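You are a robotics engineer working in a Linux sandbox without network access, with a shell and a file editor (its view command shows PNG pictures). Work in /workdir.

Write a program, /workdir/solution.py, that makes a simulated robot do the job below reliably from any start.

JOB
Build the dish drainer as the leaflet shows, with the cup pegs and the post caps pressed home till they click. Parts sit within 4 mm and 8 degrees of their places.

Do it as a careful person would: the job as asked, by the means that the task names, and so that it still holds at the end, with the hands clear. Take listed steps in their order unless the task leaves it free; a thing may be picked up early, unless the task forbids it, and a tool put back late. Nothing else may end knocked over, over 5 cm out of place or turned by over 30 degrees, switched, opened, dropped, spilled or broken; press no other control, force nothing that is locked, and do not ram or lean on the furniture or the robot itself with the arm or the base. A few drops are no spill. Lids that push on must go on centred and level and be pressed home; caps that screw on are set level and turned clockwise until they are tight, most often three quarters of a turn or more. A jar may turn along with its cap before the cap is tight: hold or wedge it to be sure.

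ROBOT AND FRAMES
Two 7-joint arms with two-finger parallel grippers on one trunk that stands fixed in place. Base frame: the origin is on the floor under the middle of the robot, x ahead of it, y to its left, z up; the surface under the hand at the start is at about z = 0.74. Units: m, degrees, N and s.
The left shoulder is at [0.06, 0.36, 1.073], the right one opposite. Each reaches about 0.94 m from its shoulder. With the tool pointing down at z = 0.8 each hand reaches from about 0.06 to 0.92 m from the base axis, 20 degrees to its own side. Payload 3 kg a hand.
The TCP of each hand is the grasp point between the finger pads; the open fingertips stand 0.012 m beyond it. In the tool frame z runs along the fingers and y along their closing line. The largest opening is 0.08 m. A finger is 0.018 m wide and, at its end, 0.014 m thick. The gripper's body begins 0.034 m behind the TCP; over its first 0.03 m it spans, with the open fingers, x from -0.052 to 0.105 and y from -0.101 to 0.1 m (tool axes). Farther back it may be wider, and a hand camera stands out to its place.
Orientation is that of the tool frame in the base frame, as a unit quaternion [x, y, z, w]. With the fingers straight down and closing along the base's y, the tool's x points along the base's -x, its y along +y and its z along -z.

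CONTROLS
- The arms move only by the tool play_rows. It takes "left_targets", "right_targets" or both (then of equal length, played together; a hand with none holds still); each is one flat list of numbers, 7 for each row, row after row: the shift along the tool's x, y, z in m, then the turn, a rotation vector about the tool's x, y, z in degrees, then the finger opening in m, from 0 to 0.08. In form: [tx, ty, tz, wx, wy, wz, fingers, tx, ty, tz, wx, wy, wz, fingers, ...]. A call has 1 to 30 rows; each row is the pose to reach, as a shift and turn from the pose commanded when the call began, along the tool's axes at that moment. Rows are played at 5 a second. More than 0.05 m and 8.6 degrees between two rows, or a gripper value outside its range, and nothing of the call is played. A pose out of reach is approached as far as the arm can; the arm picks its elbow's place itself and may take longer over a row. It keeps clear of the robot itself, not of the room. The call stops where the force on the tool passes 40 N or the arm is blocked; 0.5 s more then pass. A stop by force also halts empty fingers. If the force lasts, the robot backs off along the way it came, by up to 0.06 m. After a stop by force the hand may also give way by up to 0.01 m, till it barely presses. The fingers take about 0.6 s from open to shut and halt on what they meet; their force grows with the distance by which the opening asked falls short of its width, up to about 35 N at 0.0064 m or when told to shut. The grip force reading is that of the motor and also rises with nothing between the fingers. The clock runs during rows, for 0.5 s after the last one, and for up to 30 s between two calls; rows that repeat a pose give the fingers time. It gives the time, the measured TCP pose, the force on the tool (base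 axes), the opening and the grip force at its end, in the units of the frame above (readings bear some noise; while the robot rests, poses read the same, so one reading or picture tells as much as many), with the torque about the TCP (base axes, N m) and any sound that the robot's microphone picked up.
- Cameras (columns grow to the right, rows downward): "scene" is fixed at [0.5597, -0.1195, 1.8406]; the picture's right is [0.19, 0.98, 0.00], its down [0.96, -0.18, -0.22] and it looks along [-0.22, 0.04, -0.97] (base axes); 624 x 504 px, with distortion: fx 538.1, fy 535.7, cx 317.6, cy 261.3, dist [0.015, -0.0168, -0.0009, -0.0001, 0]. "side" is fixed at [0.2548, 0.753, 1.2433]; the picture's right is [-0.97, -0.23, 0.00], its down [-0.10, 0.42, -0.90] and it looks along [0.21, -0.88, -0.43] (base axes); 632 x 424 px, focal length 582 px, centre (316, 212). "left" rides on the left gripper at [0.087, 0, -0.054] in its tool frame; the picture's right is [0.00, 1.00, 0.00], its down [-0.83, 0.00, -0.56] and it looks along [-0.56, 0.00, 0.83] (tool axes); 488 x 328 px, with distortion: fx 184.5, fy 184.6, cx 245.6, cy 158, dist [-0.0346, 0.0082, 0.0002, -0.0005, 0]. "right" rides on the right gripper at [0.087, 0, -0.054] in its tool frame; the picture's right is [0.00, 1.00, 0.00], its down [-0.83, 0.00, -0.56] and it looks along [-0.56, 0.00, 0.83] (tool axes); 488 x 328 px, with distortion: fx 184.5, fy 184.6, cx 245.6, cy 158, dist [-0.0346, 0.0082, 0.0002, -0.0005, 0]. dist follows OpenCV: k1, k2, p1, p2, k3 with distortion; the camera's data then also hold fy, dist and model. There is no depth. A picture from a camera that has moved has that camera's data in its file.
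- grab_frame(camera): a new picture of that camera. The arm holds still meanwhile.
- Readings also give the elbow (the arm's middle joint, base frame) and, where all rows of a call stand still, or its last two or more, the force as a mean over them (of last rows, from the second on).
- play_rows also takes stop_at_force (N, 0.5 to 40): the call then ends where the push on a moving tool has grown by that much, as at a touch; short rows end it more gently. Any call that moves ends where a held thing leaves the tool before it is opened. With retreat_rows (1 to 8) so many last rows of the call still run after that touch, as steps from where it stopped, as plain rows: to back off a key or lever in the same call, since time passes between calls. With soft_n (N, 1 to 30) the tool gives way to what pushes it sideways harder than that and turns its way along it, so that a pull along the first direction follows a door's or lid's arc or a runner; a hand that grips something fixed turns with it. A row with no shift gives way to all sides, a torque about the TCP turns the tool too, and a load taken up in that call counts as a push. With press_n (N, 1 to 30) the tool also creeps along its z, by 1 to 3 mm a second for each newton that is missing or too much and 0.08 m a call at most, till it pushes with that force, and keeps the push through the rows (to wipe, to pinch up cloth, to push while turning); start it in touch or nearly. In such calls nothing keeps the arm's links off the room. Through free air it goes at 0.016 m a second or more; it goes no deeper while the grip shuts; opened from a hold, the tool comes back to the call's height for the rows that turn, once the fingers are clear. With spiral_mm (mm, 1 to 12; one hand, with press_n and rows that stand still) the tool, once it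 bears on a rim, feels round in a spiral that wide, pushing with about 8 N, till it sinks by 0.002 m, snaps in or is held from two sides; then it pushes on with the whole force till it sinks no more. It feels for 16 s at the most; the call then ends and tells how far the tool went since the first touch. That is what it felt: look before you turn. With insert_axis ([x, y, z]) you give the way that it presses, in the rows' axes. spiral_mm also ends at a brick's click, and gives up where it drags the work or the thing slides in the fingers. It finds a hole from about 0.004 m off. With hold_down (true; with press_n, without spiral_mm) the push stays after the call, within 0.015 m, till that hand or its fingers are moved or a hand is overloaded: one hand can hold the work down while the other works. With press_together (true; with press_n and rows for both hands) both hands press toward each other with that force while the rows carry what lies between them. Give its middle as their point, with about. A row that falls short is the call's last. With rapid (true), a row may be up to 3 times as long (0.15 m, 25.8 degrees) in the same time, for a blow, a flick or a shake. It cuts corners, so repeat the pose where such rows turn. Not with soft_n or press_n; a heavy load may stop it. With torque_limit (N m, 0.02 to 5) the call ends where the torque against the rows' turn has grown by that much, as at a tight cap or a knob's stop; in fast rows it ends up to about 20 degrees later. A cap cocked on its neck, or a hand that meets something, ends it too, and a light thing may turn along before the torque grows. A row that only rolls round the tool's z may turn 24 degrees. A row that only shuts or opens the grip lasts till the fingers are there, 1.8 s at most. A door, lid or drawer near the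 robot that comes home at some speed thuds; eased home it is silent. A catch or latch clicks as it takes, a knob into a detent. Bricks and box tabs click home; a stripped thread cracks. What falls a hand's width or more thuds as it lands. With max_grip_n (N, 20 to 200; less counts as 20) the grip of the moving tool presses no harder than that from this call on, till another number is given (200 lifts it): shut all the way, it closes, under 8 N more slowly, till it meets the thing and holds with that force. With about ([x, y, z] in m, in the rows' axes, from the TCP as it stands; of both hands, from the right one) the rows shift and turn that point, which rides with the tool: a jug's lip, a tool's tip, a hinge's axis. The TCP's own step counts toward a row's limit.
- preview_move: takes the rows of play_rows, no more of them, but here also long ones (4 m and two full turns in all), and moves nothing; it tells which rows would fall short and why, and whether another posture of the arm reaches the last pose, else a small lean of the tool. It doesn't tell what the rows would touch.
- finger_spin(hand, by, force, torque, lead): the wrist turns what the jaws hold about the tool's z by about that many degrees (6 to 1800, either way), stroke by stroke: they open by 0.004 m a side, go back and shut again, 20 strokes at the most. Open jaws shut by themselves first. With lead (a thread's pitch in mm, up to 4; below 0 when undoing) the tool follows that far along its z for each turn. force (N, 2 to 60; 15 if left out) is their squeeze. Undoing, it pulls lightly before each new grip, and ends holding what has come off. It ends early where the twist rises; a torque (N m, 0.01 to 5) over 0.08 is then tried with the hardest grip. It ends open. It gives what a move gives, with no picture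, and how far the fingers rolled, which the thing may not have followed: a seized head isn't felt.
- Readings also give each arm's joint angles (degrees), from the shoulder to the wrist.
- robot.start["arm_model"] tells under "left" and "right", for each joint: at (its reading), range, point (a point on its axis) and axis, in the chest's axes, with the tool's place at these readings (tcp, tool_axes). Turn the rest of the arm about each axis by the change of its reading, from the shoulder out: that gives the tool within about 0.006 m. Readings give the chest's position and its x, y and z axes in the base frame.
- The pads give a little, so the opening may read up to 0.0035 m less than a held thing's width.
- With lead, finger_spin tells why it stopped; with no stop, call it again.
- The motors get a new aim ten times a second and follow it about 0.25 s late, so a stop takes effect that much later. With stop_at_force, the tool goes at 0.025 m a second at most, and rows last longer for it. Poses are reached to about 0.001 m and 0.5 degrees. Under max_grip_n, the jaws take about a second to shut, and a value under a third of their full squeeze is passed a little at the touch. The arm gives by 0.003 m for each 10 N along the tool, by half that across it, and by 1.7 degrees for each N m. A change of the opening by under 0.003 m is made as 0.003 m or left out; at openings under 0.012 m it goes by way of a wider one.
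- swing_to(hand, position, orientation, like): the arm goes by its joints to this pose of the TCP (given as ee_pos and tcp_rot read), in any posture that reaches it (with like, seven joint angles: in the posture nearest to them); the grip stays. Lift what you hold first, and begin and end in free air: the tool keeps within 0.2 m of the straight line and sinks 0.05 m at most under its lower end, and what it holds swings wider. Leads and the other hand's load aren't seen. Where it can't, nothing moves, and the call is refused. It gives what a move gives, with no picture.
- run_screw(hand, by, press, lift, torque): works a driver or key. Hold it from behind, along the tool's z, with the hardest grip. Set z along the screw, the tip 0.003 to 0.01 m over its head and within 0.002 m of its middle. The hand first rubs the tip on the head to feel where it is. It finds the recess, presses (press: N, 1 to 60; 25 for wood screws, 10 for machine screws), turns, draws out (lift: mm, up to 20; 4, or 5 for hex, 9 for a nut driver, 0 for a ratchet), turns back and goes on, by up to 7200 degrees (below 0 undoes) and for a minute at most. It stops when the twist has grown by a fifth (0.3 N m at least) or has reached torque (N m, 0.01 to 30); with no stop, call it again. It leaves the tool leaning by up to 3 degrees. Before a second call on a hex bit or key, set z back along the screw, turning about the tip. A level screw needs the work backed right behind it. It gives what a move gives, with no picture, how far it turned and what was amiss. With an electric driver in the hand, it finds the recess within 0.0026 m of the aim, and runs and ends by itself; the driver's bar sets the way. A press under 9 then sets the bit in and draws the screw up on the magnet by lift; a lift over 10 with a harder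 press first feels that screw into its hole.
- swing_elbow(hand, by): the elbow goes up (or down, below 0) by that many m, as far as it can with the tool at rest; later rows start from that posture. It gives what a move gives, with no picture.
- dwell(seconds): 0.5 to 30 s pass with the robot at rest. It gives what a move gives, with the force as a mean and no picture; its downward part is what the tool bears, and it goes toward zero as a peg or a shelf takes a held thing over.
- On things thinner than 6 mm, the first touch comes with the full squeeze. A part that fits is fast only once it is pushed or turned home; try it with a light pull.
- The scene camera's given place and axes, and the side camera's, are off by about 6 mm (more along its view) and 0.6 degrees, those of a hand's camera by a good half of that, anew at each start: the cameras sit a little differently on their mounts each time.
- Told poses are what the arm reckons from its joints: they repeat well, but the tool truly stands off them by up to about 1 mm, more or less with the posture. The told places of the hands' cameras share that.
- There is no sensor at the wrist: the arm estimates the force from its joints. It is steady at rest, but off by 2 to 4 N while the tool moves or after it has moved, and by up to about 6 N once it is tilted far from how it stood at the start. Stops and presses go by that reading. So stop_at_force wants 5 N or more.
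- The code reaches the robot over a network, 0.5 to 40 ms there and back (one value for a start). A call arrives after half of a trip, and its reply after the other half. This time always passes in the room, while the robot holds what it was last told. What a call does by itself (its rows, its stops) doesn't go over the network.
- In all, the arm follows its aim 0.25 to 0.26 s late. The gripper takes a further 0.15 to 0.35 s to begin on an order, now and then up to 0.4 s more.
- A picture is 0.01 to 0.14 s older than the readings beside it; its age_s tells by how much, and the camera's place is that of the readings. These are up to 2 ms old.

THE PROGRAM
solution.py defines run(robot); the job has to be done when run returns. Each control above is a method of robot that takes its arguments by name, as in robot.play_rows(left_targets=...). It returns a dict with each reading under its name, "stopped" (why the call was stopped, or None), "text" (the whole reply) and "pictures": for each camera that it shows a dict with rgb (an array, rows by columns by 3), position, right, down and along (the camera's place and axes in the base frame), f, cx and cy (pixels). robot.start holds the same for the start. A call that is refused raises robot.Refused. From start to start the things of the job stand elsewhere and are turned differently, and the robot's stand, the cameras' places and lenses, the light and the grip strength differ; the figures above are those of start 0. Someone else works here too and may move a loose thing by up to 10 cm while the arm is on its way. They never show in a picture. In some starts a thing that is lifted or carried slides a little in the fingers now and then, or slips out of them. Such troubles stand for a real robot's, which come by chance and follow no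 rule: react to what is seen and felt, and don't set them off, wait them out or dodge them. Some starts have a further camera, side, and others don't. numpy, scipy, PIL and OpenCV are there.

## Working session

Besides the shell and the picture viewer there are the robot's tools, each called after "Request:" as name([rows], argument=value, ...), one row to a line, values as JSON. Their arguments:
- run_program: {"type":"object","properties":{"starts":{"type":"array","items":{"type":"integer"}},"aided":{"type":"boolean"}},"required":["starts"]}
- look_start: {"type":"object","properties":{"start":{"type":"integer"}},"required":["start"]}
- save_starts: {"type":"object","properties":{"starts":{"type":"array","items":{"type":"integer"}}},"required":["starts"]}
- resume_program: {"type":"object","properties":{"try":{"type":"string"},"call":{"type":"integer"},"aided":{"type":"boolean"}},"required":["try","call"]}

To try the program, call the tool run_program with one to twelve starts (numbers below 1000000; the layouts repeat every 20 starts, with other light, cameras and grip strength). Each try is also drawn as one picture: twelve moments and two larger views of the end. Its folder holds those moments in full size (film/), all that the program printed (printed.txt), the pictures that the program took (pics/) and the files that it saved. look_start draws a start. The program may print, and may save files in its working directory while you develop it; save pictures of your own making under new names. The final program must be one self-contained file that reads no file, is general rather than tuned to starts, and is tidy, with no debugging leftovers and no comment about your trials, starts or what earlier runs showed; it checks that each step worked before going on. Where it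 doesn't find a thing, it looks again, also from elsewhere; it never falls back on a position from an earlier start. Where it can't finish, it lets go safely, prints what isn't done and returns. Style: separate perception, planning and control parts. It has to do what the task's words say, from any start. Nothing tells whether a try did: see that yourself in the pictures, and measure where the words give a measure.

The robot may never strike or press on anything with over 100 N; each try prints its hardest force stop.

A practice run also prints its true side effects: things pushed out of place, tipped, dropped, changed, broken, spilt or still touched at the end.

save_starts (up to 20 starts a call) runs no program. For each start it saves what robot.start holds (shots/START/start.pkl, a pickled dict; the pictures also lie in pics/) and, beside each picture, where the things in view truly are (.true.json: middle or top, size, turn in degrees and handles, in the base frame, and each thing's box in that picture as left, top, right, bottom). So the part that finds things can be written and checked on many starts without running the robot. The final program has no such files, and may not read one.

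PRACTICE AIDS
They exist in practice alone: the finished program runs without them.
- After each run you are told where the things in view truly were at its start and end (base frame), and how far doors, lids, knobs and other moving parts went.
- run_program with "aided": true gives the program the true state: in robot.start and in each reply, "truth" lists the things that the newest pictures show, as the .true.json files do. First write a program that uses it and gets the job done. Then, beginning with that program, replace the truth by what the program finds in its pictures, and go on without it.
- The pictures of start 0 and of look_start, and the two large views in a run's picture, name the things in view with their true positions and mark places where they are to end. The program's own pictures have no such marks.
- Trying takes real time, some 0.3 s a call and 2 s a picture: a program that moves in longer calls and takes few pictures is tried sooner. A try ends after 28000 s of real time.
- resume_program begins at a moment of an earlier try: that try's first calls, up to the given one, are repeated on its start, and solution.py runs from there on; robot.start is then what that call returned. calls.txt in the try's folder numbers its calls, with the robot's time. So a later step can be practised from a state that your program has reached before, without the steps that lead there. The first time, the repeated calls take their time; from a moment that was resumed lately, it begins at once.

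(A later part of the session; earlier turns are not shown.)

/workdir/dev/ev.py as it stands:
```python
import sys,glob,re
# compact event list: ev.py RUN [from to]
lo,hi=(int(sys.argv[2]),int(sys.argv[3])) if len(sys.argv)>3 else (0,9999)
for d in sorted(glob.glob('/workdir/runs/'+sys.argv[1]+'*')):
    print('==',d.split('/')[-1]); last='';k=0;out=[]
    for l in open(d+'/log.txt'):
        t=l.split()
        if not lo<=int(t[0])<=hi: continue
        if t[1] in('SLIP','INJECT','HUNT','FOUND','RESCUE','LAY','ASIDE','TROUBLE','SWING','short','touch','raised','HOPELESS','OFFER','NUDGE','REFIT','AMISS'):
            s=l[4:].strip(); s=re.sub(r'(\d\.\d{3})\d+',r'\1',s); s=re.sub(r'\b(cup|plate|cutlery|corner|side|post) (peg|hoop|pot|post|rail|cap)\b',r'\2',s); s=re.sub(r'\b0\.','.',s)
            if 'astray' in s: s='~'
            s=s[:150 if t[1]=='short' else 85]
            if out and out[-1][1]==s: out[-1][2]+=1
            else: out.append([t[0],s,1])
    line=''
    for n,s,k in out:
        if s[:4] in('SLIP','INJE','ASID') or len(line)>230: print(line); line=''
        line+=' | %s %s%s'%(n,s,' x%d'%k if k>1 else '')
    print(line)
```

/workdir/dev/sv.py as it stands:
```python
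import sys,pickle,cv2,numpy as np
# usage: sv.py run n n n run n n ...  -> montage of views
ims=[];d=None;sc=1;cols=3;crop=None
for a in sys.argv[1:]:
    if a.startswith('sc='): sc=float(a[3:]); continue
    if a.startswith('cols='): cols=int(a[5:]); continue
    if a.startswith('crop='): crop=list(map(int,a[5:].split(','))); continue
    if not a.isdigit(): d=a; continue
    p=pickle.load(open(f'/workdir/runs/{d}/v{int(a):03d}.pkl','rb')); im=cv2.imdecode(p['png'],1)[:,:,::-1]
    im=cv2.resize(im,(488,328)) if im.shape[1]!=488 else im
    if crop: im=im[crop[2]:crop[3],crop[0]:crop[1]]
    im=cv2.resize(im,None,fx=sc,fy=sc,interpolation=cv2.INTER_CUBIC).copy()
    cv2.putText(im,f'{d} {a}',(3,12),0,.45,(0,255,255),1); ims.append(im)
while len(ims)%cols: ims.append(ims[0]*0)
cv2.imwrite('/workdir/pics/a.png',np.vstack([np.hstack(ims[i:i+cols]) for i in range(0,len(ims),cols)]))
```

Request:
run_program(starts=[20,21,22,23,24,25,26,27,28,29,30,31])

```text
start 20: the program ran to its end; ended at 1329 s after 461 calls; force stops 0; side effects: none; picture: runs/030_start20/film.png
truly, at the start (base frame, m): drainer base middle [0.497, -0.105, 0.755], turned -91.0 degrees; plate hoop middle [0.516, -0.351, 0.791], turned -90.0 degrees; corner post middle [0.536, 0.269, 0.809], turned -90.0 degrees; plate hoop middle [0.516, -0.397, 0.791], turned -90.0 degrees; corner post middle [0.536, 0.223, 0.809], turned -90.0 degrees; plate hoop middle [0.516, -0.443, 0.791], turned -90.0 degrees; corner post middle [0.536, 0.177, 0.809], turned -90.0 degrees; plate hoop middle [0.516, -0.489, 0.791], turned -90.0 degrees; corner post middle [0.536, 0.131, 0.809], turned -90.0 degrees; cutlery pot middle [0.367, -0.387, 0.79], turned -129.0 degrees; side rail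 middle [0.293, -0.209, 0.747], turned -87.0 degrees; cutlery pot middle [0.418, -0.504, 0.79], turned 91.0 degrees; side rail middle [0.338, -0.111, 0.747], turned -91.0 degrees; cup peg middle [0.466, 0.269, 0.792], turned -90.0 degrees; post cap middle [0.371, 0.18, 0.749], turned -102.0 degrees; cup peg middle [0.466, 0.223, 0.792], turned -90.0 degrees
truly, at the end (base frame, m): drainer base middle [0.497, -0.105, 0.755], turned -91.0 degrees; plate hoop middle [0.501, 0.038, 0.797], turned -91.0 degrees; corner post middle [0.536, 0.269, 0.809], turned -90.0 degrees; plate hoop middle [0.5, 0.001, 0.797], turned -91.0 degrees; corner post middle [0.536, 0.223, 0.809], turned -90.0 degrees; plate hoop middle [0.499, -0.033, 0.797], turned -91.0 degrees; corner post middle [0.536, 0.177, 0.809], turned -90.0 degrees; plate hoop middle [0.498, -0.067, 0.797], turned -91.0 degrees; corner post middle [0.536, 0.131, 0.809], turned -90.0 degrees; cutlery pot middle [0.367, -0.387, 0.79], turned -129.0 degrees; side rail middle [0.293, -0.209, 0.747], turned -87.0 degrees; cutlery pot middle [0.418, -0.504, 0.79], turned 91.0 degrees; side rail middle [0.338, -0.111, 0.747], turned -91.0 degrees; cup peg middle [0.475, -0.153, 0.758], turned 35.0 degrees; post cap middle [0.371, 0.18, 0.749], turned -102.0 degrees; cup peg middle [0.459, -0.166, 0.799], turned -106.0 degrees
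Gave up: no further cup peg was found that the hands can get at.
Not fitted: 1 x cup peg, 2 x cutlery pot, 4 x corner post, 2 x side rail, 4 x post cap

start 21: the program ran to its end; ended at 881 s after 498 calls; force stops 0; side effects: none; picture: runs/030_start21/film.png
truly, at the start (base frame, m): drainer base middle [0.498, -0.256, 0.755], turned -96.0 degrees; plate hoop middle [0.516, -0.501, 0.791], turned -90.0 degrees; corner post middle [0.536, 0.119, 0.809], turned -90.0 degrees; plate hoop middle [0.516, -0.547, 0.791], turned -90.0 degrees; corner post middle [0.536, 0.073, 0.809], turned -90.0 degrees; plate hoop middle [0.516, -0.593, 0.791], turned -90.0 degrees; corner post middle [0.536, 0.027, 0.809], turned -90.0 degrees; plate hoop middle [0.516, -0.639, 0.791], turned -90.0 degrees; corner post middle [0.536, -0.019, 0.809], turned -90.0 degrees; cutlery pot middle [0.402, -0.552, 0.79], turned -57.0 degrees; side rail middle [0.301, -0.244, 0.747], turned -85.0 degrees; cutlery pot middle [0.314, -0.611, 0.79], turned 3.0 degrees; side rail middle [0.353, -0.26, 0.747], turned -90.0 degrees; cup peg middle [0.466, 0.119, 0.792], turned -90.0 degrees; post cap middle [0.357, 0.069, 0.749], turned 150.0 degrees; cup peg middle [0.466, 0.073, 0.792], turned -90.0 degrees
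truly, at the end (base frame, m): drainer base middle [0.498, -0.256, 0.755], turned -96.0 degrees; plate hoop middle [0.505, -0.185, 0.797], turned -95.0 degrees; corner post middle [0.4, -0.412, 0.816], turned -156.0 degrees; plate hoop middle [0.509, -0.151, 0.797], turned -96.0 degrees; corner post middle [0.432, -0.084, 0.816], turned -95.0 degrees; plate hoop middle [0.502, -0.218, 0.797], turned -96.0 degrees; corner post middle [0.596, -0.1, 0.816], turned -139.0 degrees; plate hoop middle [0.512, -0.116, 0.797], turned -95.0 degrees; corner post middle [0.564, -0.428, 0.816], turned -155.0 degrees; cutlery pot middle [0.52, -0.385, 0.8], turned -32.0 degrees; side rail middle [0.417, -0.248, 0.862], turned -95.0 degrees; cutlery pot middle [0.452, -0.379, 0.8], turned -3.0 degrees; side rail middle [0.58, -0.263, 0.862], turned -95.0 degrees; cup peg middle [0.461, -0.257, 0.799], turned -97.0 degrees; post cap middle [0.564, -0.428, 0.878], turned -160.0 degrees; cup peg middle [0.455, -0.314, 0.799], turned -81.0 degrees

start 22: the program ran to its end; ended at 969 s after 518 calls; force stops 0; side effects: none; picture: runs/030_start22/film.png
truly, at the start (base frame, m): drainer base middle [0.5, -0.155, 0.755], turned -85.0 degrees; plate hoop middle [0.516, -0.401, 0.791], turned -90.0 degrees; corner post middle [0.536, 0.219, 0.809], turned -90.0 degrees; plate hoop middle [0.516, -0.447, 0.791], turned -90.0 degrees; corner post middle [0.536, 0.173, 0.809], turned -90.0 degrees; plate hoop middle [0.516, -0.493, 0.791], turned -90.0 degrees; corner post middle [0.536, 0.127, 0.809], turned -90.0 degrees; plate hoop middle [0.516, -0.539, 0.791], turned -90.0 degrees; corner post middle [0.536, 0.081, 0.809], turned -90.0 degrees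; cutlery pot middle [0.379, -0.404, 0.79], turned 0.0 degrees; side rail middle [0.29, -0.201, 0.747], turned -95.0 degrees; cutlery pot middle [0.648, -0.465, 0.79], turned 160.0 degrees; side rail middle [0.355, -0.139, 0.747], turned -89.0 degrees; cup peg middle [0.466, 0.219, 0.792], turned -90.0 degrees; post cap middle [0.369, 0.093, 0.749], turned -127.0 degrees; cup peg middle [0.466, 0.173, 0.792], turned -90.0 degrees
truly, at the end (base frame, m): drainer base middle [0.5, -0.155, 0.755], turned -85.0 degrees; plate hoop middle [0.488, -0.016, 0.797], turned -85.0 degrees; corner post middle [0.404, 0.002, 0.816], turned -100.0 degrees; plate hoop middle [0.491, -0.05, 0.797], turned -85.0 degrees; corner post middle [0.432, -0.326, 0.816], turned -145.0 degrees; plate hoop middle [0.494, -0.084, 0.797], turned -85.0 degrees; corner post middle [0.567, 0.016, 0.816], turned -40.0 degrees; plate hoop middle [0.496, -0.118, 0.797], turned -85.0 degrees; corner post middle [0.595, -0.313, 0.816], turned -145.0 degrees; cutlery pot middle [0.476, -0.284, 0.8], turned -8.0 degrees; side rail middle [0.418, -0.162, 0.862], turned -85.0 degrees; cutlery pot middle [0.544, -0.277, 0.8], turned 164.0 degrees; side rail middle [0.581, -0.148, 0.862], turned -85.0 degrees; cup peg middle [0.462, -0.163, 0.799], turned -100.0 degrees; post cap middle [0.567, 0.016, 0.878], turned -147.0 degrees; cup peg middle [0.467, -0.221, 0.799], turned -116.0 degrees

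start 23: the program ran to its end; ended at 950 s after 510 calls; force stops 0; side effects: none; picture: runs/030_start23/film.png
truly, at the start (base frame, m): drainer base middle [0.535, -0.078, 0.755], turned -92.0 degrees; plate hoop middle [0.566, -0.301, 0.791], turned -90.0 degrees; corner post middle [0.586, 0.319, 0.809], turned -90.0 degrees; plate hoop middle [0.566, -0.347, 0.791], turned -90.0 degrees; corner post middle [0.586, 0.273, 0.809], turned -90.0 degrees; plate hoop middle [0.566, -0.393, 0.791], turned -90.0 degrees; corner post middle [0.586, 0.227, 0.809], turned -90.0 degrees; plate hoop middle [0.566, -0.439, 0.791], turned -90.0 degrees; corner post middle [0.586, 0.181, 0.809], turned -90.0 degrees; cutlery pot middle [0.418, -0.371, 0.79], turned -70.0 degrees; side rail middle [0.331, -0.141, 0.747], turned -89.0 degrees; cutlery pot middle [0.408, -0.451, 0.79], turned -4.0 degrees; side rail middle [0.39, -0.053, 0.747], turned -94.0 degrees; cup peg middle [0.516, 0.319, 0.792], turned -90.0 degrees; post cap middle [0.441, 0.169, 0.749], turned 51.0 degrees; cup peg middle [0.516, 0.273, 0.792], turned -90.0 degrees
truly, at the end (base frame, m): drainer base middle [0.535, -0.078, 0.755], turned -92.0 degrees; plate hoop middle [0.541, 0.065, 0.797], turned -92.0 degrees; corner post middle [0.46, 0.09, 0.816], turned -107.0 degrees; plate hoop middle [0.539, 0.028, 0.797], turned -92.0 degrees; corner post middle [0.447, -0.239, 0.816], turned -33.0 degrees; plate hoop middle [0.538, -0.006, 0.797], turned -92.0 degrees; corner post middle [0.623, 0.084, 0.816], turned -33.0 degrees; plate hoop middle [0.537, -0.04, 0.797], turned -92.0 degrees; corner post middle [0.611, -0.246, 0.816], turned -153.0 degrees; cutlery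 pot middle [0.565, -0.206, 0.8], turned -88.0 degrees; side rail middle [0.617, -0.08, 0.862], turned -92.0 degrees; cutlery pot middle [0.496, -0.203, 0.8], turned 24.0 degrees; side rail middle [0.454, -0.074, 0.862], turned -92.0 degrees; cup peg middle [0.498, -0.081, 0.799], turned -108.0 degrees; post cap middle [0.447, -0.239, 0.878], turned 38.0 degrees; cup peg middle [0.496, -0.139, 0.799], turned -107.0 degrees

start 24: the program ran to its end; ended at 907 s after 496 calls; force stops 0; side effects: none; picture: runs/030_start24/film.png
truly, at the start (base frame, m): drainer base middle [0.514, -0.183, 0.755], turned -91.0 degrees; plate hoop middle [0.516, -0.401, 0.791], turned -90.0 degrees; corner post middle [0.536, 0.219, 0.809], turned -90.0 degrees; plate hoop middle [0.516, -0.447, 0.791], turned -90.0 degrees; corner post middle [0.536, 0.173, 0.809], turned -90.0 degrees; plate hoop middle [0.516, -0.493, 0.791], turned -90.0 degrees; corner post middle [0.536, 0.127, 0.809], turned -90.0 degrees; plate hoop middle [0.516, -0.539, 0.791], turned -90.0 degrees; corner post middle [0.536, 0.081, 0.809], turned -90.0 degrees; cutlery pot middle [0.353, -0.404, 0.79], turned 86.0 degrees; side rail middle [0.295, -0.224, 0.747], turned -91.0 degrees; cutlery pot middle [0.32, -0.498, 0.79], turned 68.0 degrees; side rail middle [0.341, -0.115, 0.747], turned -89.0 degrees; cup peg middle [0.466, 0.219, 0.792], turned -90.0 degrees; post cap middle [0.409, 0.106, 0.749], turned -18.0 degrees; cup peg middle [0.466, 0.173, 0.792], turned -90.0 degrees
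truly, at the end (base frame, m): drainer base middle [0.514, -0.183, 0.755], turned -91.0 degrees; plate hoop middle [0.516, -0.04, 0.797], turned -91.0 degrees; corner post middle [0.434, -0.017, 0.816], turned -106.0 degrees; plate hoop middle [0.515, -0.078, 0.797], turned -91.0 degrees; corner post middle [0.429, -0.347, 0.816], turned -148.0 degrees; plate hoop middle [0.515, -0.111, 0.797], turned -90.0 degrees; corner post middle [0.598, -0.019, 0.816], turned -135.0 degrees; plate hoop middle [0.514, -0.145, 0.797], turned -91.0 degrees; corner post middle [0.594, -0.349, 0.816], turned -151.0 degrees; cutlery pot middle [0.546, -0.309, 0.8], turned 96.0 degrees; side rail middle [0.432, -0.181, 0.862], turned -91.0 degrees; cutlery pot middle [0.477, -0.309, 0.8], turned 67.0 degrees; side rail middle [0.596, -0.184, 0.862], turned -91.0 degrees; cup peg middle [0.476, -0.187, 0.799], turned -106.0 degrees; post cap middle [0.594, -0.349, 0.878], turned -134.0 degrees; cup peg middle [0.475, -0.245, 0.799], turned -106.0 degrees

start 25: the program ran to its end; ended at 880 s after 508 calls; force stops 0; side effects: none; picture: runs/030_start25/film.png
truly, at the start (base frame, m): drainer base middle [0.495, -0.157, 0.755], turned -89.0 degrees; plate hoop middle [0.516, -0.401, 0.791], turned -90.0 degrees; corner post middle [0.536, 0.219, 0.809], turned -90.0 degrees; plate hoop middle [0.516, -0.447, 0.791], turned -90.0 degrees; corner post middle [0.536, 0.173, 0.809], turned -90.0 degrees; plate hoop middle [0.516, -0.493, 0.791], turned -90.0 degrees; corner post middle [0.536, 0.127, 0.809], turned -90.0 degrees; plate hoop middle [0.516, -0.539, 0.791], turned -90.0 degrees; corner post middle [0.536, 0.081, 0.809], turned -90.0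 degrees; cutlery pot middle [0.301, -0.445, 0.79], turned 20.0 degrees; side rail middle [0.299, -0.054, 0.747], turned -86.0 degrees; cutlery pot middle [0.315, -0.531, 0.79], turned 174.0 degrees; side rail middle [0.358, -0.129, 0.747], turned -88.0 degrees; cup peg middle [0.466, 0.219, 0.792], turned -90.0 degrees; post cap middle [0.392, 0.255, 0.749], turned 79.0 degrees; cup peg middle [0.466, 0.173, 0.792], turned -90.0 degrees
truly, at the end (base frame, m): drainer base middle [0.495, -0.157, 0.755], turned -89.0 degrees; plate hoop middle [0.493, -0.014, 0.797], turned -89.0 degrees; corner post middle [0.411, 0.007, 0.816], turned -105.0 degrees; plate hoop middle [0.494, -0.051, 0.797], turned -89.0 degrees; corner post middle [0.414, -0.323, 0.816], turned -149.0 degrees; plate hoop middle [0.494, -0.083, 0.797], turned -89.0 degrees; corner post middle [0.575, 0.008, 0.816], turned -134.0 degrees; plate hoop middle [0.495, -0.119, 0.797], turned -89.0 degrees; corner post middle [0.578, -0.321, 0.816], turned -149.0 degrees; cutlery pot middle [0.462, -0.284, 0.8], turned -99.0 degrees; side rail middle [0.577, -0.157, 0.862], turned -89.0 degrees; cutlery pot middle [0.529, -0.283, 0.8], turned -140.0 degrees; side rail middle [0.412, -0.158, 0.862], turned -89.0 degrees; cup peg middle [0.457, -0.162, 0.799], turned -105.0 degrees; post cap middle [0.414, -0.323, 0.878], turned 130.0 degrees; cup peg middle [0.458, -0.22, 0.799], turned -105.0 degrees

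start 26: the program ran to its end; ended at 1803 s after 682 calls; force stops 0; side effects: none; picture: runs/030_start26/film.png
truly, at the start (base frame, m): drainer base middle [0.487, -0.127, 0.755], turned -92.0 degrees; plate hoop middle [0.516, -0.351, 0.791], turned -90.0 degrees; corner post middle [0.536, 0.269, 0.809], turned -90.0 degrees; plate hoop middle [0.516, -0.397, 0.791], turned -90.0 degrees; corner post middle [0.536, 0.223, 0.809], turned -90.0 degrees; plate hoop middle [0.516, -0.443, 0.791], turned -90.0 degrees; corner post middle [0.536, 0.177, 0.809], turned -90.0 degrees; plate hoop middle [0.516, -0.489, 0.791], turned -90.0 degrees; corner post middle [0.536, 0.131, 0.809], turned -90.0 degrees; cutlery pot middle [0.309, -0.423, 0.79], turned 168.0 degrees; side rail middle [0.285, -0.133, 0.747], turned -86.0 degrees; cutlery pot middle [0.353, -0.523, 0.79], turned -119.0 degrees; side rail middle [0.347, -0.086, 0.747], turned -88.0 degrees; cup peg middle [0.466, 0.269, 0.792], turned -90.0 degrees; post cap middle [0.362, 0.304, 0.749], turned 38.0 degrees; cup peg middle [0.466, 0.223, 0.792], turned -90.0 degrees
truly, at the end (base frame, m): drainer base middle [0.487, -0.127, 0.755], turned -92.0 degrees; plate hoop middle [0.491, 0.015, 0.797], turned -92.0 degrees; corner post middle [0.41, 0.04, 0.816], turned -106.0 degrees; plate hoop middle [0.49, -0.022, 0.797], turned -92.0 degrees; corner post middle [0.401, -0.289, 0.816], turned -152.0 degrees; plate hoop middle [0.489, -0.056, 0.797], turned -92.0 degrees; corner post middle [0.574, 0.036, 0.816], turned -136.0 degrees; plate hoop middle [0.488, -0.089, 0.797], turned -92.0 degrees; corner post middle [0.565, -0.294, 0.816], turned -151.0 degrees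; cutlery pot middle [0.45, -0.252, 0.8], turned 47.0 degrees; side rail middle [0.65, 0.09, 0.747], turned -91.0 degrees; cutlery pot middle [0.518, -0.254, 0.8], turned -91.0 degrees; side rail middle [0.347, -0.086, 0.747], turned -88.0 degrees; cup peg middle [0.45, -0.13, 0.799], turned -107.0 degrees; post cap middle [0.362, 0.304, 0.749], turned 38.0 degrees; cup peg middle [0.448, -0.188, 0.799], turned -107.0 degrees
Gave up: no further side rail was found that the hands can get at.
Not fitted: 2 x side rail, 4 x post cap

start 27: the program ran to its end; ended at 991 s after 519 calls; force stops 0; side effects: none; picture: runs/030_start27/film.png
truly, at the start (base frame, m): drainer base middle [0.497, -0.097, 0.755], turned -85.0 degrees; plate hoop middle [0.516, -0.351, 0.791], turned -90.0 degrees; corner post middle [0.536, 0.269, 0.809], turned -90.0 degrees; plate hoop middle [0.516, -0.397, 0.791], turned -90.0 degrees; corner post middle [0.536, 0.223, 0.809], turned -90.0 degrees; plate hoop middle [0.516, -0.443, 0.791], turned -90.0 degrees; corner post middle [0.536, 0.177, 0.809], turned -90.0 degrees; plate hoop middle [0.516, -0.489, 0.791], turned -90.0 degrees; corner post middle [0.536, 0.131, 0.809], turned -90.0 degrees; cutlery pot middle [0.403, -0.408, 0.79], turned -88.0 degrees; side rail middle [0.311, -0.085, 0.747], turned -92.0 degrees; cutlery pot middle [0.355, -0.49, 0.79], turned 128.0 degrees; side rail middle [0.353, -0.11, 0.747], turned -90.0 degrees; cup peg middle [0.466, 0.269, 0.792], turned -90.0 degrees; post cap middle [0.362, 0.132, 0.749], turned -160.0 degrees; cup peg middle [0.466, 0.223, 0.792], turned -90.0 degrees
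truly, at the end (base frame, m): drainer base middle [0.497, -0.097, 0.755], turned -85.0 degrees; plate hoop middle [0.484, 0.042, 0.797], turned -85.0 degrees; corner post middle [0.4, 0.06, 0.816], turned -99.0 degrees; plate hoop middle [0.487, 0.009, 0.797], turned -84.0 degrees; corner post middle [0.431, -0.268, 0.816], turned -143.0 degrees; plate hoop middle [0.49, -0.025, 0.797], turned -85.0 degrees; corner post middle [0.563, 0.075, 0.816], turned -41.0 degrees; plate hoop middle [0.493, -0.059, 0.797], turned -85.0 degrees; corner post middle [0.594, -0.253, 0.816], turned -144.0 degrees; cutlery pot middle [0.543, -0.219, 0.8], turned -68.0 degrees; side rail middle [0.579, -0.089, 0.862], turned -85.0 degrees; cutlery pot middle [0.475, -0.225, 0.8], turned 134.0 degrees; side rail middle [0.415, -0.104, 0.862], turned -84.0 degrees; cup peg middle [0.46, -0.104, 0.799], turned -99.0 degrees; post cap middle [0.431, -0.268, 0.878], turned -179.0 degrees; cup peg middle [0.465, -0.162, 0.799], turned -115.0 degrees

start 28: the program ran to its end; ended at 838 s after 469 calls; force stops 0; side effects: none; picture: runs/030_start28/film.png
truly, at the start (base frame, m): drainer base middle [0.598, -0.052, 0.755], turned -95.0 degrees; plate hoop middle [0.616, -0.301, 0.791], turned -90.0 degrees; corner post middle [0.636, 0.319, 0.809], turned -90.0 degrees; plate hoop middle [0.616, -0.347, 0.791], turned -90.0 degrees; corner post middle [0.636, 0.273, 0.809], turned -90.0 degrees; plate hoop middle [0.616, -0.393, 0.791], turned -90.0 degrees; corner post middle [0.636, 0.227, 0.809], turned -90.0 degrees; plate hoop middle [0.616, -0.439, 0.791], turned -90.0 degrees; corner post middle [0.636, 0.181, 0.809], turned -90.0 degrees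; cutlery pot middle [0.459, -0.339, 0.79], turned 56.0 degrees; side rail middle [0.381, -0.108, 0.747], turned -92.0 degrees; cutlery pot middle [0.387, -0.466, 0.79], turned 61.0 degrees; side rail middle [0.432, -0.003, 0.747], turned -92.0 degrees; cup peg middle [0.566, 0.319, 0.792], turned -90.0 degrees; post cap middle [0.735, 0.219, 0.749], turned 127.0 degrees; cup peg middle [0.566, 0.273, 0.792], turned -90.0 degrees
truly, at the end (base frame, m): drainer base middle [0.598, -0.052, 0.755], turned -95.0 degrees; plate hoop middle [0.61, 0.087, 0.797], turned -95.0 degrees; corner post middle [0.531, 0.119, 0.816], turned -95.0 degrees; plate hoop middle [0.607, 0.053, 0.797], turned -95.0 degrees; corner post middle [0.502, -0.21, 0.816], turned -154.0 degrees; plate hoop middle [0.604, 0.022, 0.797], turned -95.0 degrees; corner post middle [0.694, 0.105, 0.816], turned -35.0 degrees; plate hoop middle [0.601, -0.013, 0.797], turned -95.0 degrees; corner post middle [0.666, -0.224, 0.816], turned -111.0 degrees; cutlery pot middle [0.621, -0.181, 0.8], turned 66.0 degrees; side rail middle [0.516, -0.045, 0.862], turned -95.0 degrees; cutlery pot middle [0.553, -0.175, 0.8], turned 87.0 degrees; side rail middle [0.68, -0.059, 0.862], turned -95.0 degrees; cup peg middle [0.56, -0.053, 0.799], turned -109.0 degrees; post cap middle [0.502, -0.21, 0.878], turned 107.0 degrees; cup peg middle [0.555, -0.111, 0.799], turned -110.0 degrees

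start 29: the program ran to its end; ended at 970 s after 534 calls; force stops 0; side effects: none; picture: runs/030_start29/film.png
truly, at the start (base frame, m): drainer base middle [0.527, -0.247, 0.755], turned -92.0 degrees; plate hoop middle [0.566, -0.451, 0.791], turned -90.0 degrees; corner post middle [0.586, 0.169, 0.809], turned -90.0 degrees; plate hoop middle [0.566, -0.497, 0.791], turned -90.0 degrees; corner post middle [0.586, 0.123, 0.809], turned -90.0 degrees; plate hoop middle [0.566, -0.543, 0.791], turned -90.0 degrees; corner post middle [0.586, 0.077, 0.809], turned -90.0 degrees; plate hoop middle [0.566, -0.589, 0.791], turned -90.0 degrees; corner post middle [0.586, 0.031, 0.809], turned -90.0 degrees; cutlery pot middle [0.456, -0.523, 0.79], turned 112.0 degrees; side rail middle [0.339, -0.159, 0.747], turned -94.0 degrees; cutlery pot middle [0.35, -0.485, 0.79], turned -176.0 degrees; side rail middle [0.392, -0.24, 0.747], turned 88.0 degrees; cup peg middle [0.516, 0.169, 0.792], turned -90.0 degrees; post cap middle [0.411, 0.166, 0.749], turned 157.0 degrees; cup peg middle [0.516, 0.123, 0.792], turned -90.0 degrees
truly, at the end (base frame, m): drainer base middle [0.527, -0.247, 0.755], turned -92.0 degrees; plate hoop middle [0.531, -0.104, 0.797], turned -92.0 degrees; corner post middle [0.45, -0.08, 0.816], turned -107.0 degrees; plate hoop middle [0.53, -0.141, 0.797], turned -91.0 degrees; corner post middle [0.44, -0.409, 0.816], turned -152.0 degrees; plate hoop middle [0.529, -0.175, 0.797], turned -91.0 degrees; corner post middle [0.613, -0.084, 0.816], turned -136.0 degrees; plate hoop middle [0.529, -0.209, 0.797], turned -91.0 degrees; corner post middle [0.605, -0.414, 0.816], turned -151.0 degrees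; cutlery pot middle [0.557, -0.374, 0.8], turned 141.0 degrees; side rail middle [0.609, -0.249, 0.862], turned -91.0 degrees; cutlery pot middle [0.49, -0.372, 0.8], turned -177.0 degrees; side rail middle [0.445, -0.245, 0.862], turned 89.0 degrees; cup peg middle [0.49, -0.25, 0.799], turned -92.0 degrees; post cap middle [0.613, -0.084, 0.878], turned 96.0 degrees; cup peg middle [0.488, -0.308, 0.799], turned -92.0 degrees

start 30: the program ran to its end; ended at 920 s after 513 calls; force stops 0; side effects: none; picture: runs/030_start30/film.png
truly, at the start (base frame, m): drainer base middle [0.551, -0.16, 0.755], turned -86.0 degrees; plate hoop middle [0.566, -0.401, 0.791], turned -90.0 degrees; corner post middle [0.586, 0.219, 0.809], turned -90.0 degrees; plate hoop middle [0.566, -0.447, 0.791], turned -90.0 degrees; corner post middle [0.586, 0.173, 0.809], turned -90.0 degrees; plate hoop middle [0.566, -0.493, 0.791], turned -90.0 degrees; corner post middle [0.586, 0.127, 0.809], turned -90.0 degrees; plate hoop middle [0.566, -0.539, 0.791], turned -90.0 degrees; corner post middle [0.586, 0.081, 0.809], turned -90.0 degrees; cutlery pot middle [0.393, -0.445, 0.79], turned -44.0 degrees; side rail middle [0.365, -0.169, 0.747], turned -90.0 degrees; cutlery pot middle [0.363, -0.568, 0.79], turned 151.0 degrees; side rail middle [0.403, -0.16, 0.747], turned -90.0 degrees; cup peg middle [0.516, 0.219, 0.792], turned -90.0 degrees; post cap middle [0.317, -0.097, 0.749], turned 142.0 degrees; cup peg middle [0.516, 0.173, 0.792], turned -90.0 degrees
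truly, at the end (base frame, m): drainer base middle [0.551, -0.16, 0.755], turned -86.0 degrees; plate hoop middle [0.542, -0.018, 0.797], turned -86.0 degrees; corner post middle [0.458, -0.001, 0.816], turned -101.0 degrees; plate hoop middle [0.544, -0.055, 0.797], turned -86.0 degrees; corner post middle [0.479, -0.33, 0.816], turned -146.0 degrees; plate hoop middle [0.546, -0.089, 0.797], turned -86.0 degrees; corner post middle [0.622, 0.009, 0.816], turned -41.0 degrees; plate hoop middle [0.549, -0.123, 0.797], turned -86.0 degrees; corner post middle [0.643, -0.32, 0.816], turned -146.0 degrees; cutlery pot middle [0.593, -0.284, 0.8], turned -25.0 degrees; side rail middle [0.633, -0.155, 0.862], turned -86.0 degrees; cutlery pot middle [0.525, -0.288, 0.8], turned -131.0 degrees; side rail middle [0.469, -0.165, 0.862], turned -86.0 degrees; cup peg middle [0.513, -0.167, 0.799], turned -101.0 degrees; post cap middle [0.643, -0.319, 0.878], turned 56.0 degrees; cup peg middle [0.517, -0.225, 0.799], turned -101.0 degrees

start 31: the program ran to its end; ended at 902 s after 496 calls; force stops 0; side effects: none; picture: runs/030_start31/film.png
truly, at the start (base frame, m): drainer base middle [0.537, -0.199, 0.755], turned -89.0 degrees; plate hoop middle [0.566, -0.451, 0.791], turned -90.0 degrees; corner post middle [0.586, 0.169, 0.809], turned -90.0 degrees; plate hoop middle [0.566, -0.497, 0.791], turned -90.0 degrees; corner post middle [0.586, 0.123, 0.809], turned -90.0 degrees; plate hoop middle [0.566, -0.543, 0.791], turned -90.0 degrees; corner post middle [0.586, 0.077, 0.809], turned -90.0 degrees; plate hoop middle [0.566, -0.589, 0.791], turned -90.0 degrees; corner post middle [0.586, 0.031, 0.809], turned -90.0 degrees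; cutlery pot middle [0.426, -0.461, 0.79], turned 171.0 degrees; side rail middle [0.354, -0.197, 0.747], turned -90.0 degrees; cutlery pot middle [0.354, -0.598, 0.79], turned 170.0 degrees; side rail middle [0.399, -0.228, 0.747], turned -89.0 degrees; cup peg middle [0.516, 0.169, 0.792], turned -90.0 degrees; post cap middle [0.42, 0.028, 0.749], turned -106.0 degrees; cup peg middle [0.516, 0.123, 0.792], turned -90.0 degrees
truly, at the end (base frame, m): drainer base middle [0.537, -0.199, 0.755], turned -89.0 degrees; plate hoop middle [0.534, -0.059, 0.797], turned -89.0 degrees; corner post middle [0.452, -0.035, 0.816], turned -104.0 degrees; plate hoop middle [0.535, -0.091, 0.797], turned -89.0 degrees; corner post middle [0.458, -0.365, 0.816], turned -149.0 degrees; plate hoop middle [0.536, -0.127, 0.797], turned -89.0 degrees; corner post middle [0.616, -0.032, 0.816], turned -44.0 degrees; plate hoop middle [0.536, -0.161, 0.797], turned -89.0 degrees; corner post middle [0.622, -0.362, 0.816], turned -148.0 degrees; cutlery pot middle [0.573, -0.324, 0.8], turned -172.0 degrees; side rail middle [0.618, -0.197, 0.862], turned -89.0 degrees; cutlery pot middle [0.505, -0.326, 0.8], turned 171.0 degrees; side rail middle [0.455, -0.2, 0.862], turned -89.0 degrees; cup peg middle [0.499, -0.204, 0.799], turned -90.0 degrees; post cap middle [0.458, -0.364, 0.878], turned -120.0 degrees; cup peg middle [0.5, -0.262, 0.799], turned -104.0 degrees
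```

```bash
cd /workdir; cat dev/e.sh; for s in 20 21 22 23 24 25 26 27 28 29 30 31; do echo "== $s"; grep -E "SLIP|TROUBLE|FOUND|RESCUE|HOPELESS|NUDGE|SWING|LAY|short" runs/030_start$s/log.txt | cut -c1-170; done
```

```text
python3 /workdir/dev/ev.py "$@" | sed 's/| [0-9]* raised[^|]*//g; s/| [0-9]* ~ //g; s/| [0-9]* HUNT [a-z]* \[[^|]*/H/g; s/ \+/ /g'
== 20
026 SLIP plate hoop (0.5126 -0.2757 0.8900 179.7)
026 TROUBLE a plate hoop has gone astray
036 FOUND plate hoop [0.54 -0.3 0.77] 91 None
036 RESCUE plate hoop 1 right 2.7 True skew 0 [] [42 0 14] [135 16 0] 0.02
072 SWING left (0.3822 0.6801 1.0834 179.7) [-137 65 114 130 -56 91 -1]
090 SLIP cup peg (0.4586 -0.1079 0.8698 163.8)
090 TROUBLE a cup peg has gone astray
100 FOUND cup peg [0.48 -0.15 0.76] 93 None
100 HOPELESS cup peg [0.48 -0.15 0.76]
100 TROUBLE a cup peg has gone astray
== 21
028    short right (0.5161 -0.4996 0.9880 -179.7) [2.3 288 1.47 1.21 -23.4 3.84] [42 9 -18 119 164 -33 -139] [ 4 (row 4: joint 5, 6 at its end (1 is at the shoulder); sho
028    short right (0.5161 -0.4996 0.9880 -179.7) [3.4 267 2.67 0.86 -22.4 3.96] [34 8 -12 120 165 -33 -143] [w 2 (row 2: joint 5, 6 at its end (1 is at the shoulder); sh
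028 TROUBLE the hand did not get to its place
028    short right (0.3800 -0.6800 1.0800 180.0) [-131 447 90.3 0.58 -22.8 3.34] [33 7 -12 121 165 -33 -143] [ 1 (row 1: joint 5, 6 at its end (1 is at the shoulder); sho
028    short right (0.3800 -0.6800 1.0800 180.0) [-131 447 87.3 0.58 -22.8 3.34] [33 7 -11 120 165 -33 -143] [ 1 (row 1: joint 5, 6 at its end (1 is at the shoulder); sho
028    short right (0.5110 -0.2328 1.0800 176.6) [33 -0.59 76 -0.36 -0.69 0.07] [33 6 -11 121 164 -33 -143] [w 1 (row 1: joint 5, 6 at its end (1 is at the shoulder); sho
028 SWING right (0.5101 -0.2332 0.9971 176.5) [33 6 -11 121 164 -33 -143]
112 SWING right (0.3829 -0.6810 1.0800 -179.7) [94 21 -142 134 14 63 -57]
164 SWING right (0.3808 -0.6802 1.0795 -179.8) [-148 47 115 132 -43 77 -12]
178 SWING right (0.3786 -0.6798 1.0788 179.9) [-141 59 114 131 -52 86 -4]
== 22
082 TROUBLE a cutlery pot has gone astray
092 FOUND cutlery pot [0.32 -0.42 0.79] 0 None
190 SWING left (0.3789 0.6791 1.0795 -180.0) [-142 57 114 132 -51 85 -5]
== 23
173 TROUBLE a post cap has gone astray
183 FOUND post cap [0.57 0.4 0.75] 0 None
== 24
077 TROUBLE a cutlery pot has gone astray
087 FOUND cutlery pot [0.4 -0.46 0.79] 0 None
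== 25
176 SWING right (0.3818 -0.6799 1.0810 -179.8) [-140 58 114 131 -51 86 -5]
== 26
182 FOUND side rail [0.58 -0.1 0.8] 17 None
182 RESCUE side rail 1 right 41.8 False skew 0 [cutlery pot cutlery pot side rail] [-0 -127 14.7] [-88.1 5.55 14.8] 0.033
187 NUDGE side rail right (0.5770 -0.1786 0.8375 178.8) [-1.22 -0 -0] [0.11 5.3 0] True
189 TROUBLE a side rail has gone astray
== 27
152 TROUBLE a post cap has gone astray
162 FOUND post cap [0.31 0.1 0.75] 0 None
190 SWING left (0.3817 0.6801 1.0789 179.9) [-142 56 114 131 -50 83 -6]
== 28
== 29
173 SWING left (0.3836 0.6813 1.0826 179.9) [-146 47 115 131 -43 78 -11]
== 30
025    short left (0.3800 0.6800 1.0800 180.0) [6.22 -0.52 -1.94 -0.23 0 -0.23] [-17 -20 -27 136 -10 62 -37] []
183 SWING left (0.3785 0.6795 1.0789 -179.9) [-140 62 114 131 -54 88 -3]
== 31
178 SWING left (0.3795 0.6796 1.0788 -180.0) [-134 72 115 130 -60 96 1]
```

```bash
cd /workdir; awk '$1>=160 && $1<=200' runs/030_start26/log.txt | cut -c1-190 | head -70
```

```text
162    stray side rail [0.63 -0.24 0.79] 68 0.54 152 True False
162    stray side rail [0.4 -0.11 0.75] 20 0.51 775 True False
162 HUNT side rail [0.42 -0.52 0.74]
162    elbow left 0.026 [-29 -18 -15 136 -5 61 -41]
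162    elbow right -0.046 [-17 -19 -26 135 -9 62 -38]
167 HUNT side rail [0.42 0.38 0.74]
167    elbow right -0.043 [-19 -18 -24 135 -9 62 -38]
167    elbow left 0.026 [-29 -18 -15 136 -5 61 -41]
172 HUNT side rail [0.49 -0.13 0.74]
172    elbow left 0.038 [-22 -18 -22 136 -8 62 -39]
172    elbow right -0.043 [-19 -18 -24 135 -9 62 -38]
177    stray side rail [0.57 -0.11 0.75] 51 0.56 471 True True
177    stray side rail [0.65 -0.16 0.79] 41 0.5 333 True False
177    elbow right 0.001 [6 1 16 141 6 53 17]
182  base (0.4891 -0.1267 0.7404 -1.3)|0.72,1110
182    stray side rail [0.58 -0.1 0.8] 17 0.57 238 True True
182    stray side rail [0.41 -0.14 0.79] 22 0.55 317 True False
182    stray side rail [0.41 -0.13 0.79] 46 0.55 298 True True
182    stray side rail [0.41 -0.11 0.78] 67 0.53 284 True False
182 FOUND side rail [0.58 -0.1 0.8] 17 None
182 RESCUE side rail 1 right 41.8 False skew 0 [cutlery pot cutlery pot side rail] [-0 -127 14.7] [-88.1 5.55 14.8] 0.033
182 ASIDE side rail 0 left (0.5712 -0.1283 0.8554 -1.3) (0.6512 0.0917 0.7400 -1.3) [0.9 t180 o33] [3.0 t180 o33]
182    elbow right -0.041 [-21 -19 -22 136 -8 62 -38]
182    elbow left 0.038 [-22 -18 -22 136 -8 62 -39]
184  high (0.5688 -0.1259 0.8556 178.7)|0.98,195 [0 0]
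185  low (0.5694 -0.1218 0.8556 178.7)|0.93,137 (0.5692 -0.1268 0.8546 178.6)|1.00,312 [0 0]
185  grip 0.0183 [0.8 -0.4 0]
186   route [0.57 -0.13 0.65 0.09] [0.93 0.93 0.93 0.91 0.92 0.88]
186    ! left [] stopped in row 13 (left hand): F (0.6508 0.0917 0.7577 89.0) [-0.3 -0.8 0.2]
186    push 0.7561 (0.6508 0.0917 0.7577 89.0) [-0.3 -0.8 0.2]
187 NUDGE side rail right (0.5770 -0.1786 0.8375 178.8) [-1.22 -0 -0] [0.11 5.3 0] True
187    elbow left 0.0 [-45 -16 0 135 0 61 -45]
187    elbow right -0.041 [-21 -19 -22 136 -8 62 -38]
187    push 0.8325 (0.5760 -0.1788 0.8294 178.5) [0.2 0.5 0]
189 TROUBLE a side rail has gone astray
189    elbow right -0.047 [-17 -19 -26 135 -9 62 -38]
189 HUNT side rail [0.58 -0.07 0.8]
189    elbow right -0.047 [-17 -19 -26 135 -9 62 -38]
194 HUNT side rail [0.42 0.08 0.74]
194    elbow right -0.05 [-16 -20 -27 136 -10 62 -37]
194    elbow left 0.0 [-45 -16 0 135 0 61 -45]
199 HUNT side rail [0.42 -0.22 0.74]
199    elbow left 0.016 [-35 -17 -9 135 -3 61 -43]
199    elbow right -0.05 [-16 -20 -27 136 -10 62 -37]
```

```bash
cd /workdir; awk '$1>=14 && $1<=29' runs/030_start21/log.txt | grep -v -E "base|check|hold|push|error|low|high" | cut -c1-190 | head -50; awk '$1>=86 && $1<=91' runs/030_start20/log.txt | cut -c1-190
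```

```text
015 leaflet (0.6777 -0.2780 0.7400 8.9)|0.81,440 [0.81 0.57 0.53]
015 rack (0.5164 -0.5686 0.7400 -179.7)|0.83,1508 [0.83 0.83 0.49 0.51 0.36 0.35 0.34 0.35 0.29 0.32 0.34 0.34]
015 rack (0.5000 0.0518 0.7400 0.0)|0.74,1730 [0.44 0.43 0.74 0.48 0.3 0.3 0.29 0.31 0.34 0.26 0.29 0.29]
015 cutlery pot (0.3145 -0.6098 0.7400 0.0)|0.90,330
015 cutlery pot (0.4029 -0.5504 0.7400 0.0)|0.88,324
015 side rail (0.3523 -0.2589 0.7400 0.3)|0.91,341
015 side rail (0.3001 -0.2437 0.7400 5.0)|0.69,436
015 post cap (0.3551 0.0694 0.7400 0.0)|0.89,138
015 post cap (0.3795 -0.0189 0.7400 0.0)|0.82,138
015 post cap (0.3769 0.1786 0.7400 0.0)|0.80,138
015 post cap (0.5605 0.1775 0.7400 -0.0)|0.70,138
015 ASIDE side rail 0 left (0.3523 -0.2589 0.7400 0.3) (0.3473 -0.1989 0.7400 0.3) [0.8 t180 o33] [0.8 t180 o33]
015    elbow right -0.012 [-37 -16 -7 135 -2 62 -43]
015    elbow left 0.053 [-14 -19 -29 135 -11 62 -37]
018  grip 0.0184 [-0.2 0.7 -0.4]
019   route [0.35 -0.26 0.35 -0.2] [0.81 0.8]
019    ! left [] stopped in row 13 (left hand): F (0.3465 -0.1997 0.7555 90.2) [-0.7 -0.5 -0.2]
020 INSTALL plate hoop 0 right 5.0 (0.5167 -0.6376 0.7440 -179.7) lean -30 [0.2 t180 o27] [1.1 t0 o27]
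020    elbow left 0.045 [-20 -19 -24 136 -8 61 -38]
020    elbow right -0.012 [-37 -16 -7 135 -2 62 -43]
022  grip 0.012 [0.5 -0.6 0]
023   route [0.52 -0.64 0.51 -0.12] [0.93 0.96 0.96 0.96 0.91 0.89 0.89 0.89 0.89 0.89 0.89]
025    ! right [] stopped in row 19 (right hand): F (0.5111 -0.1148 0.8398 174.8) [0.1 -1 0.9]
025  seated 0.6 0 [-0.31 0.44]
028 INSTALL plate hoop 1 right 2.6 (0.5161 -0.4996 0.7440 -179.7) lean 0 [0.1 t180 o27] [2.6 t0 o20]
028    elbow right 0.041 [61 16 -21 115 148 -33 -109]
028    short right (0.5161 -0.4996 0.9880 -179.7) [2.3 288 1.47 1.21 -23.4 3.84] [42 9 -18 119 164 -33 -139] [ 4 (row 4: joint 5, 6 at its end (1 is at the shoulder); short by 0.032 m and 3.
028    elbow right 0.02 [42 9 -18 119 164 -33 -139]
028    short right (0.5161 -0.4996 0.9880 -179.7) [3.4 267 2.67 0.86 -22.4 3.96] [34 8 -12 120 165 -33 -143] [w 2 (row 2: joint 5, 6 at its end (1 is at the shoulder); short by 0.02 m and 2.
028    elbow right 0.014 [34 8 -12 120 165 -33 -143]
028 TROUBLE the hand did not get to its place
028    short right (0.3800 -0.6800 1.0800 180.0) [-131 447 90.3 0.58 -22.8 3.34] [33 7 -12 121 165 -33 -143] [ 1 (row 1: joint 5, 6 at its end (1 is at the shoulder); short by 0.028 m and 0.
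028    elbow right 0.012 [33 7 -12 121 165 -33 -143]
028    short right (0.3800 -0.6800 1.0800 180.0) [-131 447 87.3 0.58 -22.8 3.34] [33 7 -11 120 165 -33 -143] [ 1 (row 1: joint 5, 6 at its end (1 is at the shoulder); short by 0.026 m and 0.
028    elbow right 0.012 [33 7 -11 120 165 -33 -143]
028    short right (0.5110 -0.2328 1.0800 176.6) [33 -0.59 76 -0.36 -0.69 0.07] [33 6 -11 121 164 -33 -143] [w 1 (row 1: joint 5, 6 at its end (1 is at the shoulder); short by 0.04 m and 0.0
028 SWING right (0.5101 -0.2332 0.9971 176.5) [33 6 -11 121 164 -33 -143]
028    elbow right -0.001 [-45 -17 -0 136 -0 61 -45]
028 INSTALL plate hoop 1 right 2.9 (0.5163 -0.5456 0.7440 -179.7) lean 0 [0.1 t180 o27] [2.6 t0 o20]
028    elbow right -0.001 [-45 -17 -0 136 -0 61 -45]
086  base (0.4976 -0.1040 0.7422 -1.0)|0.80,1440
086  check (0.4579 -0.1655 0.7538 -1.1)|0.72,155 [0.91 -0.15 0.91 0.01 1.83 -0.11]
086 INSTALL cup peg 3 left 1.1 (0.4662 0.2699 0.7440 0.1) lean -10 [0.0 t0 o27] [0.0 t345 o27]
086    elbow left 0.102 [11 35 50 98 -30 62 55]
086    raised left 0.064 [23 28 35 98 -19 59 48] [0.14 -0.25 0.2 98.3 96.8 -47.2]
087  high (0.4657 0.2687 0.7452 0.1)|0.85,96 [-0.19 0.14]
088  low (0.4664 0.2694 0.7452 0.1)|0.81,99 (0.4650 0.2694 0.7471 0.1)|0.85,195 [0.02 -0.13]
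088  grip 0.0124 [0.5 -1.4 0.2]
089   route [0.46 0.27 0.35 -0 0.35 -0.13 0.46 -0.11] [0.87 0.87 0.87 0.87 0.87 0.87 0.87 0.87 0.87 0.87 0.87 0.89]
090  base (0.4976 -0.1042 0.7422 -1.0)|0.84,614
090    ! left [] stopped in row 5 (left hand): the held thing left the tool (0.4586 -0.1079 0.8698 163.8) [-0.5 -1.6 1.7]
090 SLIP cup peg (0.4586 -0.1079 0.8698 163.8)
090 TROUBLE a cup peg has gone astray
090    elbow left 0.029 [-27 -17 -17 135 -6 61 -40]
090 HUNT cup peg [0.46 -0.11 0.87]
090    elbow right -0.018 [-34 -17 -10 135 -4 62 -42]
```

```bash
cd /workdir; grep -E "^015|^0[12][0-9] (side|rack|post|cut)" runs/030_start26/log.txt | cut -c1-190 | head -20; awk '$1>=138 && $1<=162' runs/030_start26/log.txt | grep -v elbow | cut -c1-190 | head -50
```

```text
015 leaflet (0.6807 -0.1428 0.7400 -3.5)|0.55,449 [0.55 0.46 0.36]
015 rack (0.5182 -0.4196 0.7400 -179.7)|0.71,1551 [0.7 0.71 0.49 0.48 0.38 0.4 0.38 0.37 0.28 0.3 0.29 0.28]
015 rack (0.5003 0.2016 0.7400 0.2)|0.71,1775 [0.37 0.38 0.71 0.52 0.35 0.34 0.29 0.31 0.24 0.23 0.25 0.24]
015 cutlery pot (0.3113 -0.4235 0.7400 0.0)|0.73,331
015 side rail (0.2863 -0.1331 0.7400 4.2)|0.83,436
015 post cap (0.3556 0.1986 0.7400 0.0)|0.96,138
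015 post cap (0.2914 0.2889 0.7400 0.0)|0.95,138
015 post cap (0.3587 0.3037 0.7400 -0.0)|0.78,138
015 post cap (0.3109 0.3918 0.7400 -0.0)|0.67,138
015    elbow right -0.013 [-37 -17 -8 136 -3 62 -43]
015    elbow left 0.012 [-37 -17 -7 135 -2 61 -43]
019 cutlery pot (0.3555 -0.5231 0.7400 -0.0)|0.90,330
138    hold 0.0183 [-0.4 0.03 1.78 1.15 0 -0] 0.75
139    hold 0.0183 [-0.38 0.02 1.92 1.25 0 -0] 0.71
139    ! left [] stopped in row 21 (left hand): F (0.5691 -0.1268 0.8691 88.7) [0.1 -1.2 -0.6]
139    push 0.8546 (0.5691 -0.1268 0.8691 88.7) [0.1 -1.2 -0.6]
139  seated 2.5 0 [0.27 -0.06]
140    hold 0.0183 [-0.01 -0 3.65 1.2 -0 0] 0.51
140  error [0.29 0.29 3.94 0.49 0.3 -0]
142  check (0.5694 -0.1282 0.8547 -1.2)|1.00,228 [0.09 -1.16 0.37 0.12 -1.14 0.13]
142 HUNT side rail [0.49 -0.13 0.74]
147 HUNT side rail [0.42 -0.22 0.74]
152    stray side rail [0.57 -0.13 0.75] 59 0.72 293 True True
157  base (0.4891 -0.1266 0.7407 -1.3)|0.58,1224
157 HUNT side rail [0.42 0.08 0.74]
162    stray side rail [0.63 -0.24 0.79] 68 0.54 152 True False
162    stray side rail [0.4 -0.11 0.75] 20 0.51 775 True False
162 HUNT side rail [0.42 -0.52 0.74]
```

```bash
cd /workdir; python3 dev/sv.py sc=1 cols=3 030_start26 1 2 5 9 12 143 144 173 174
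```

```text
(no output)
```

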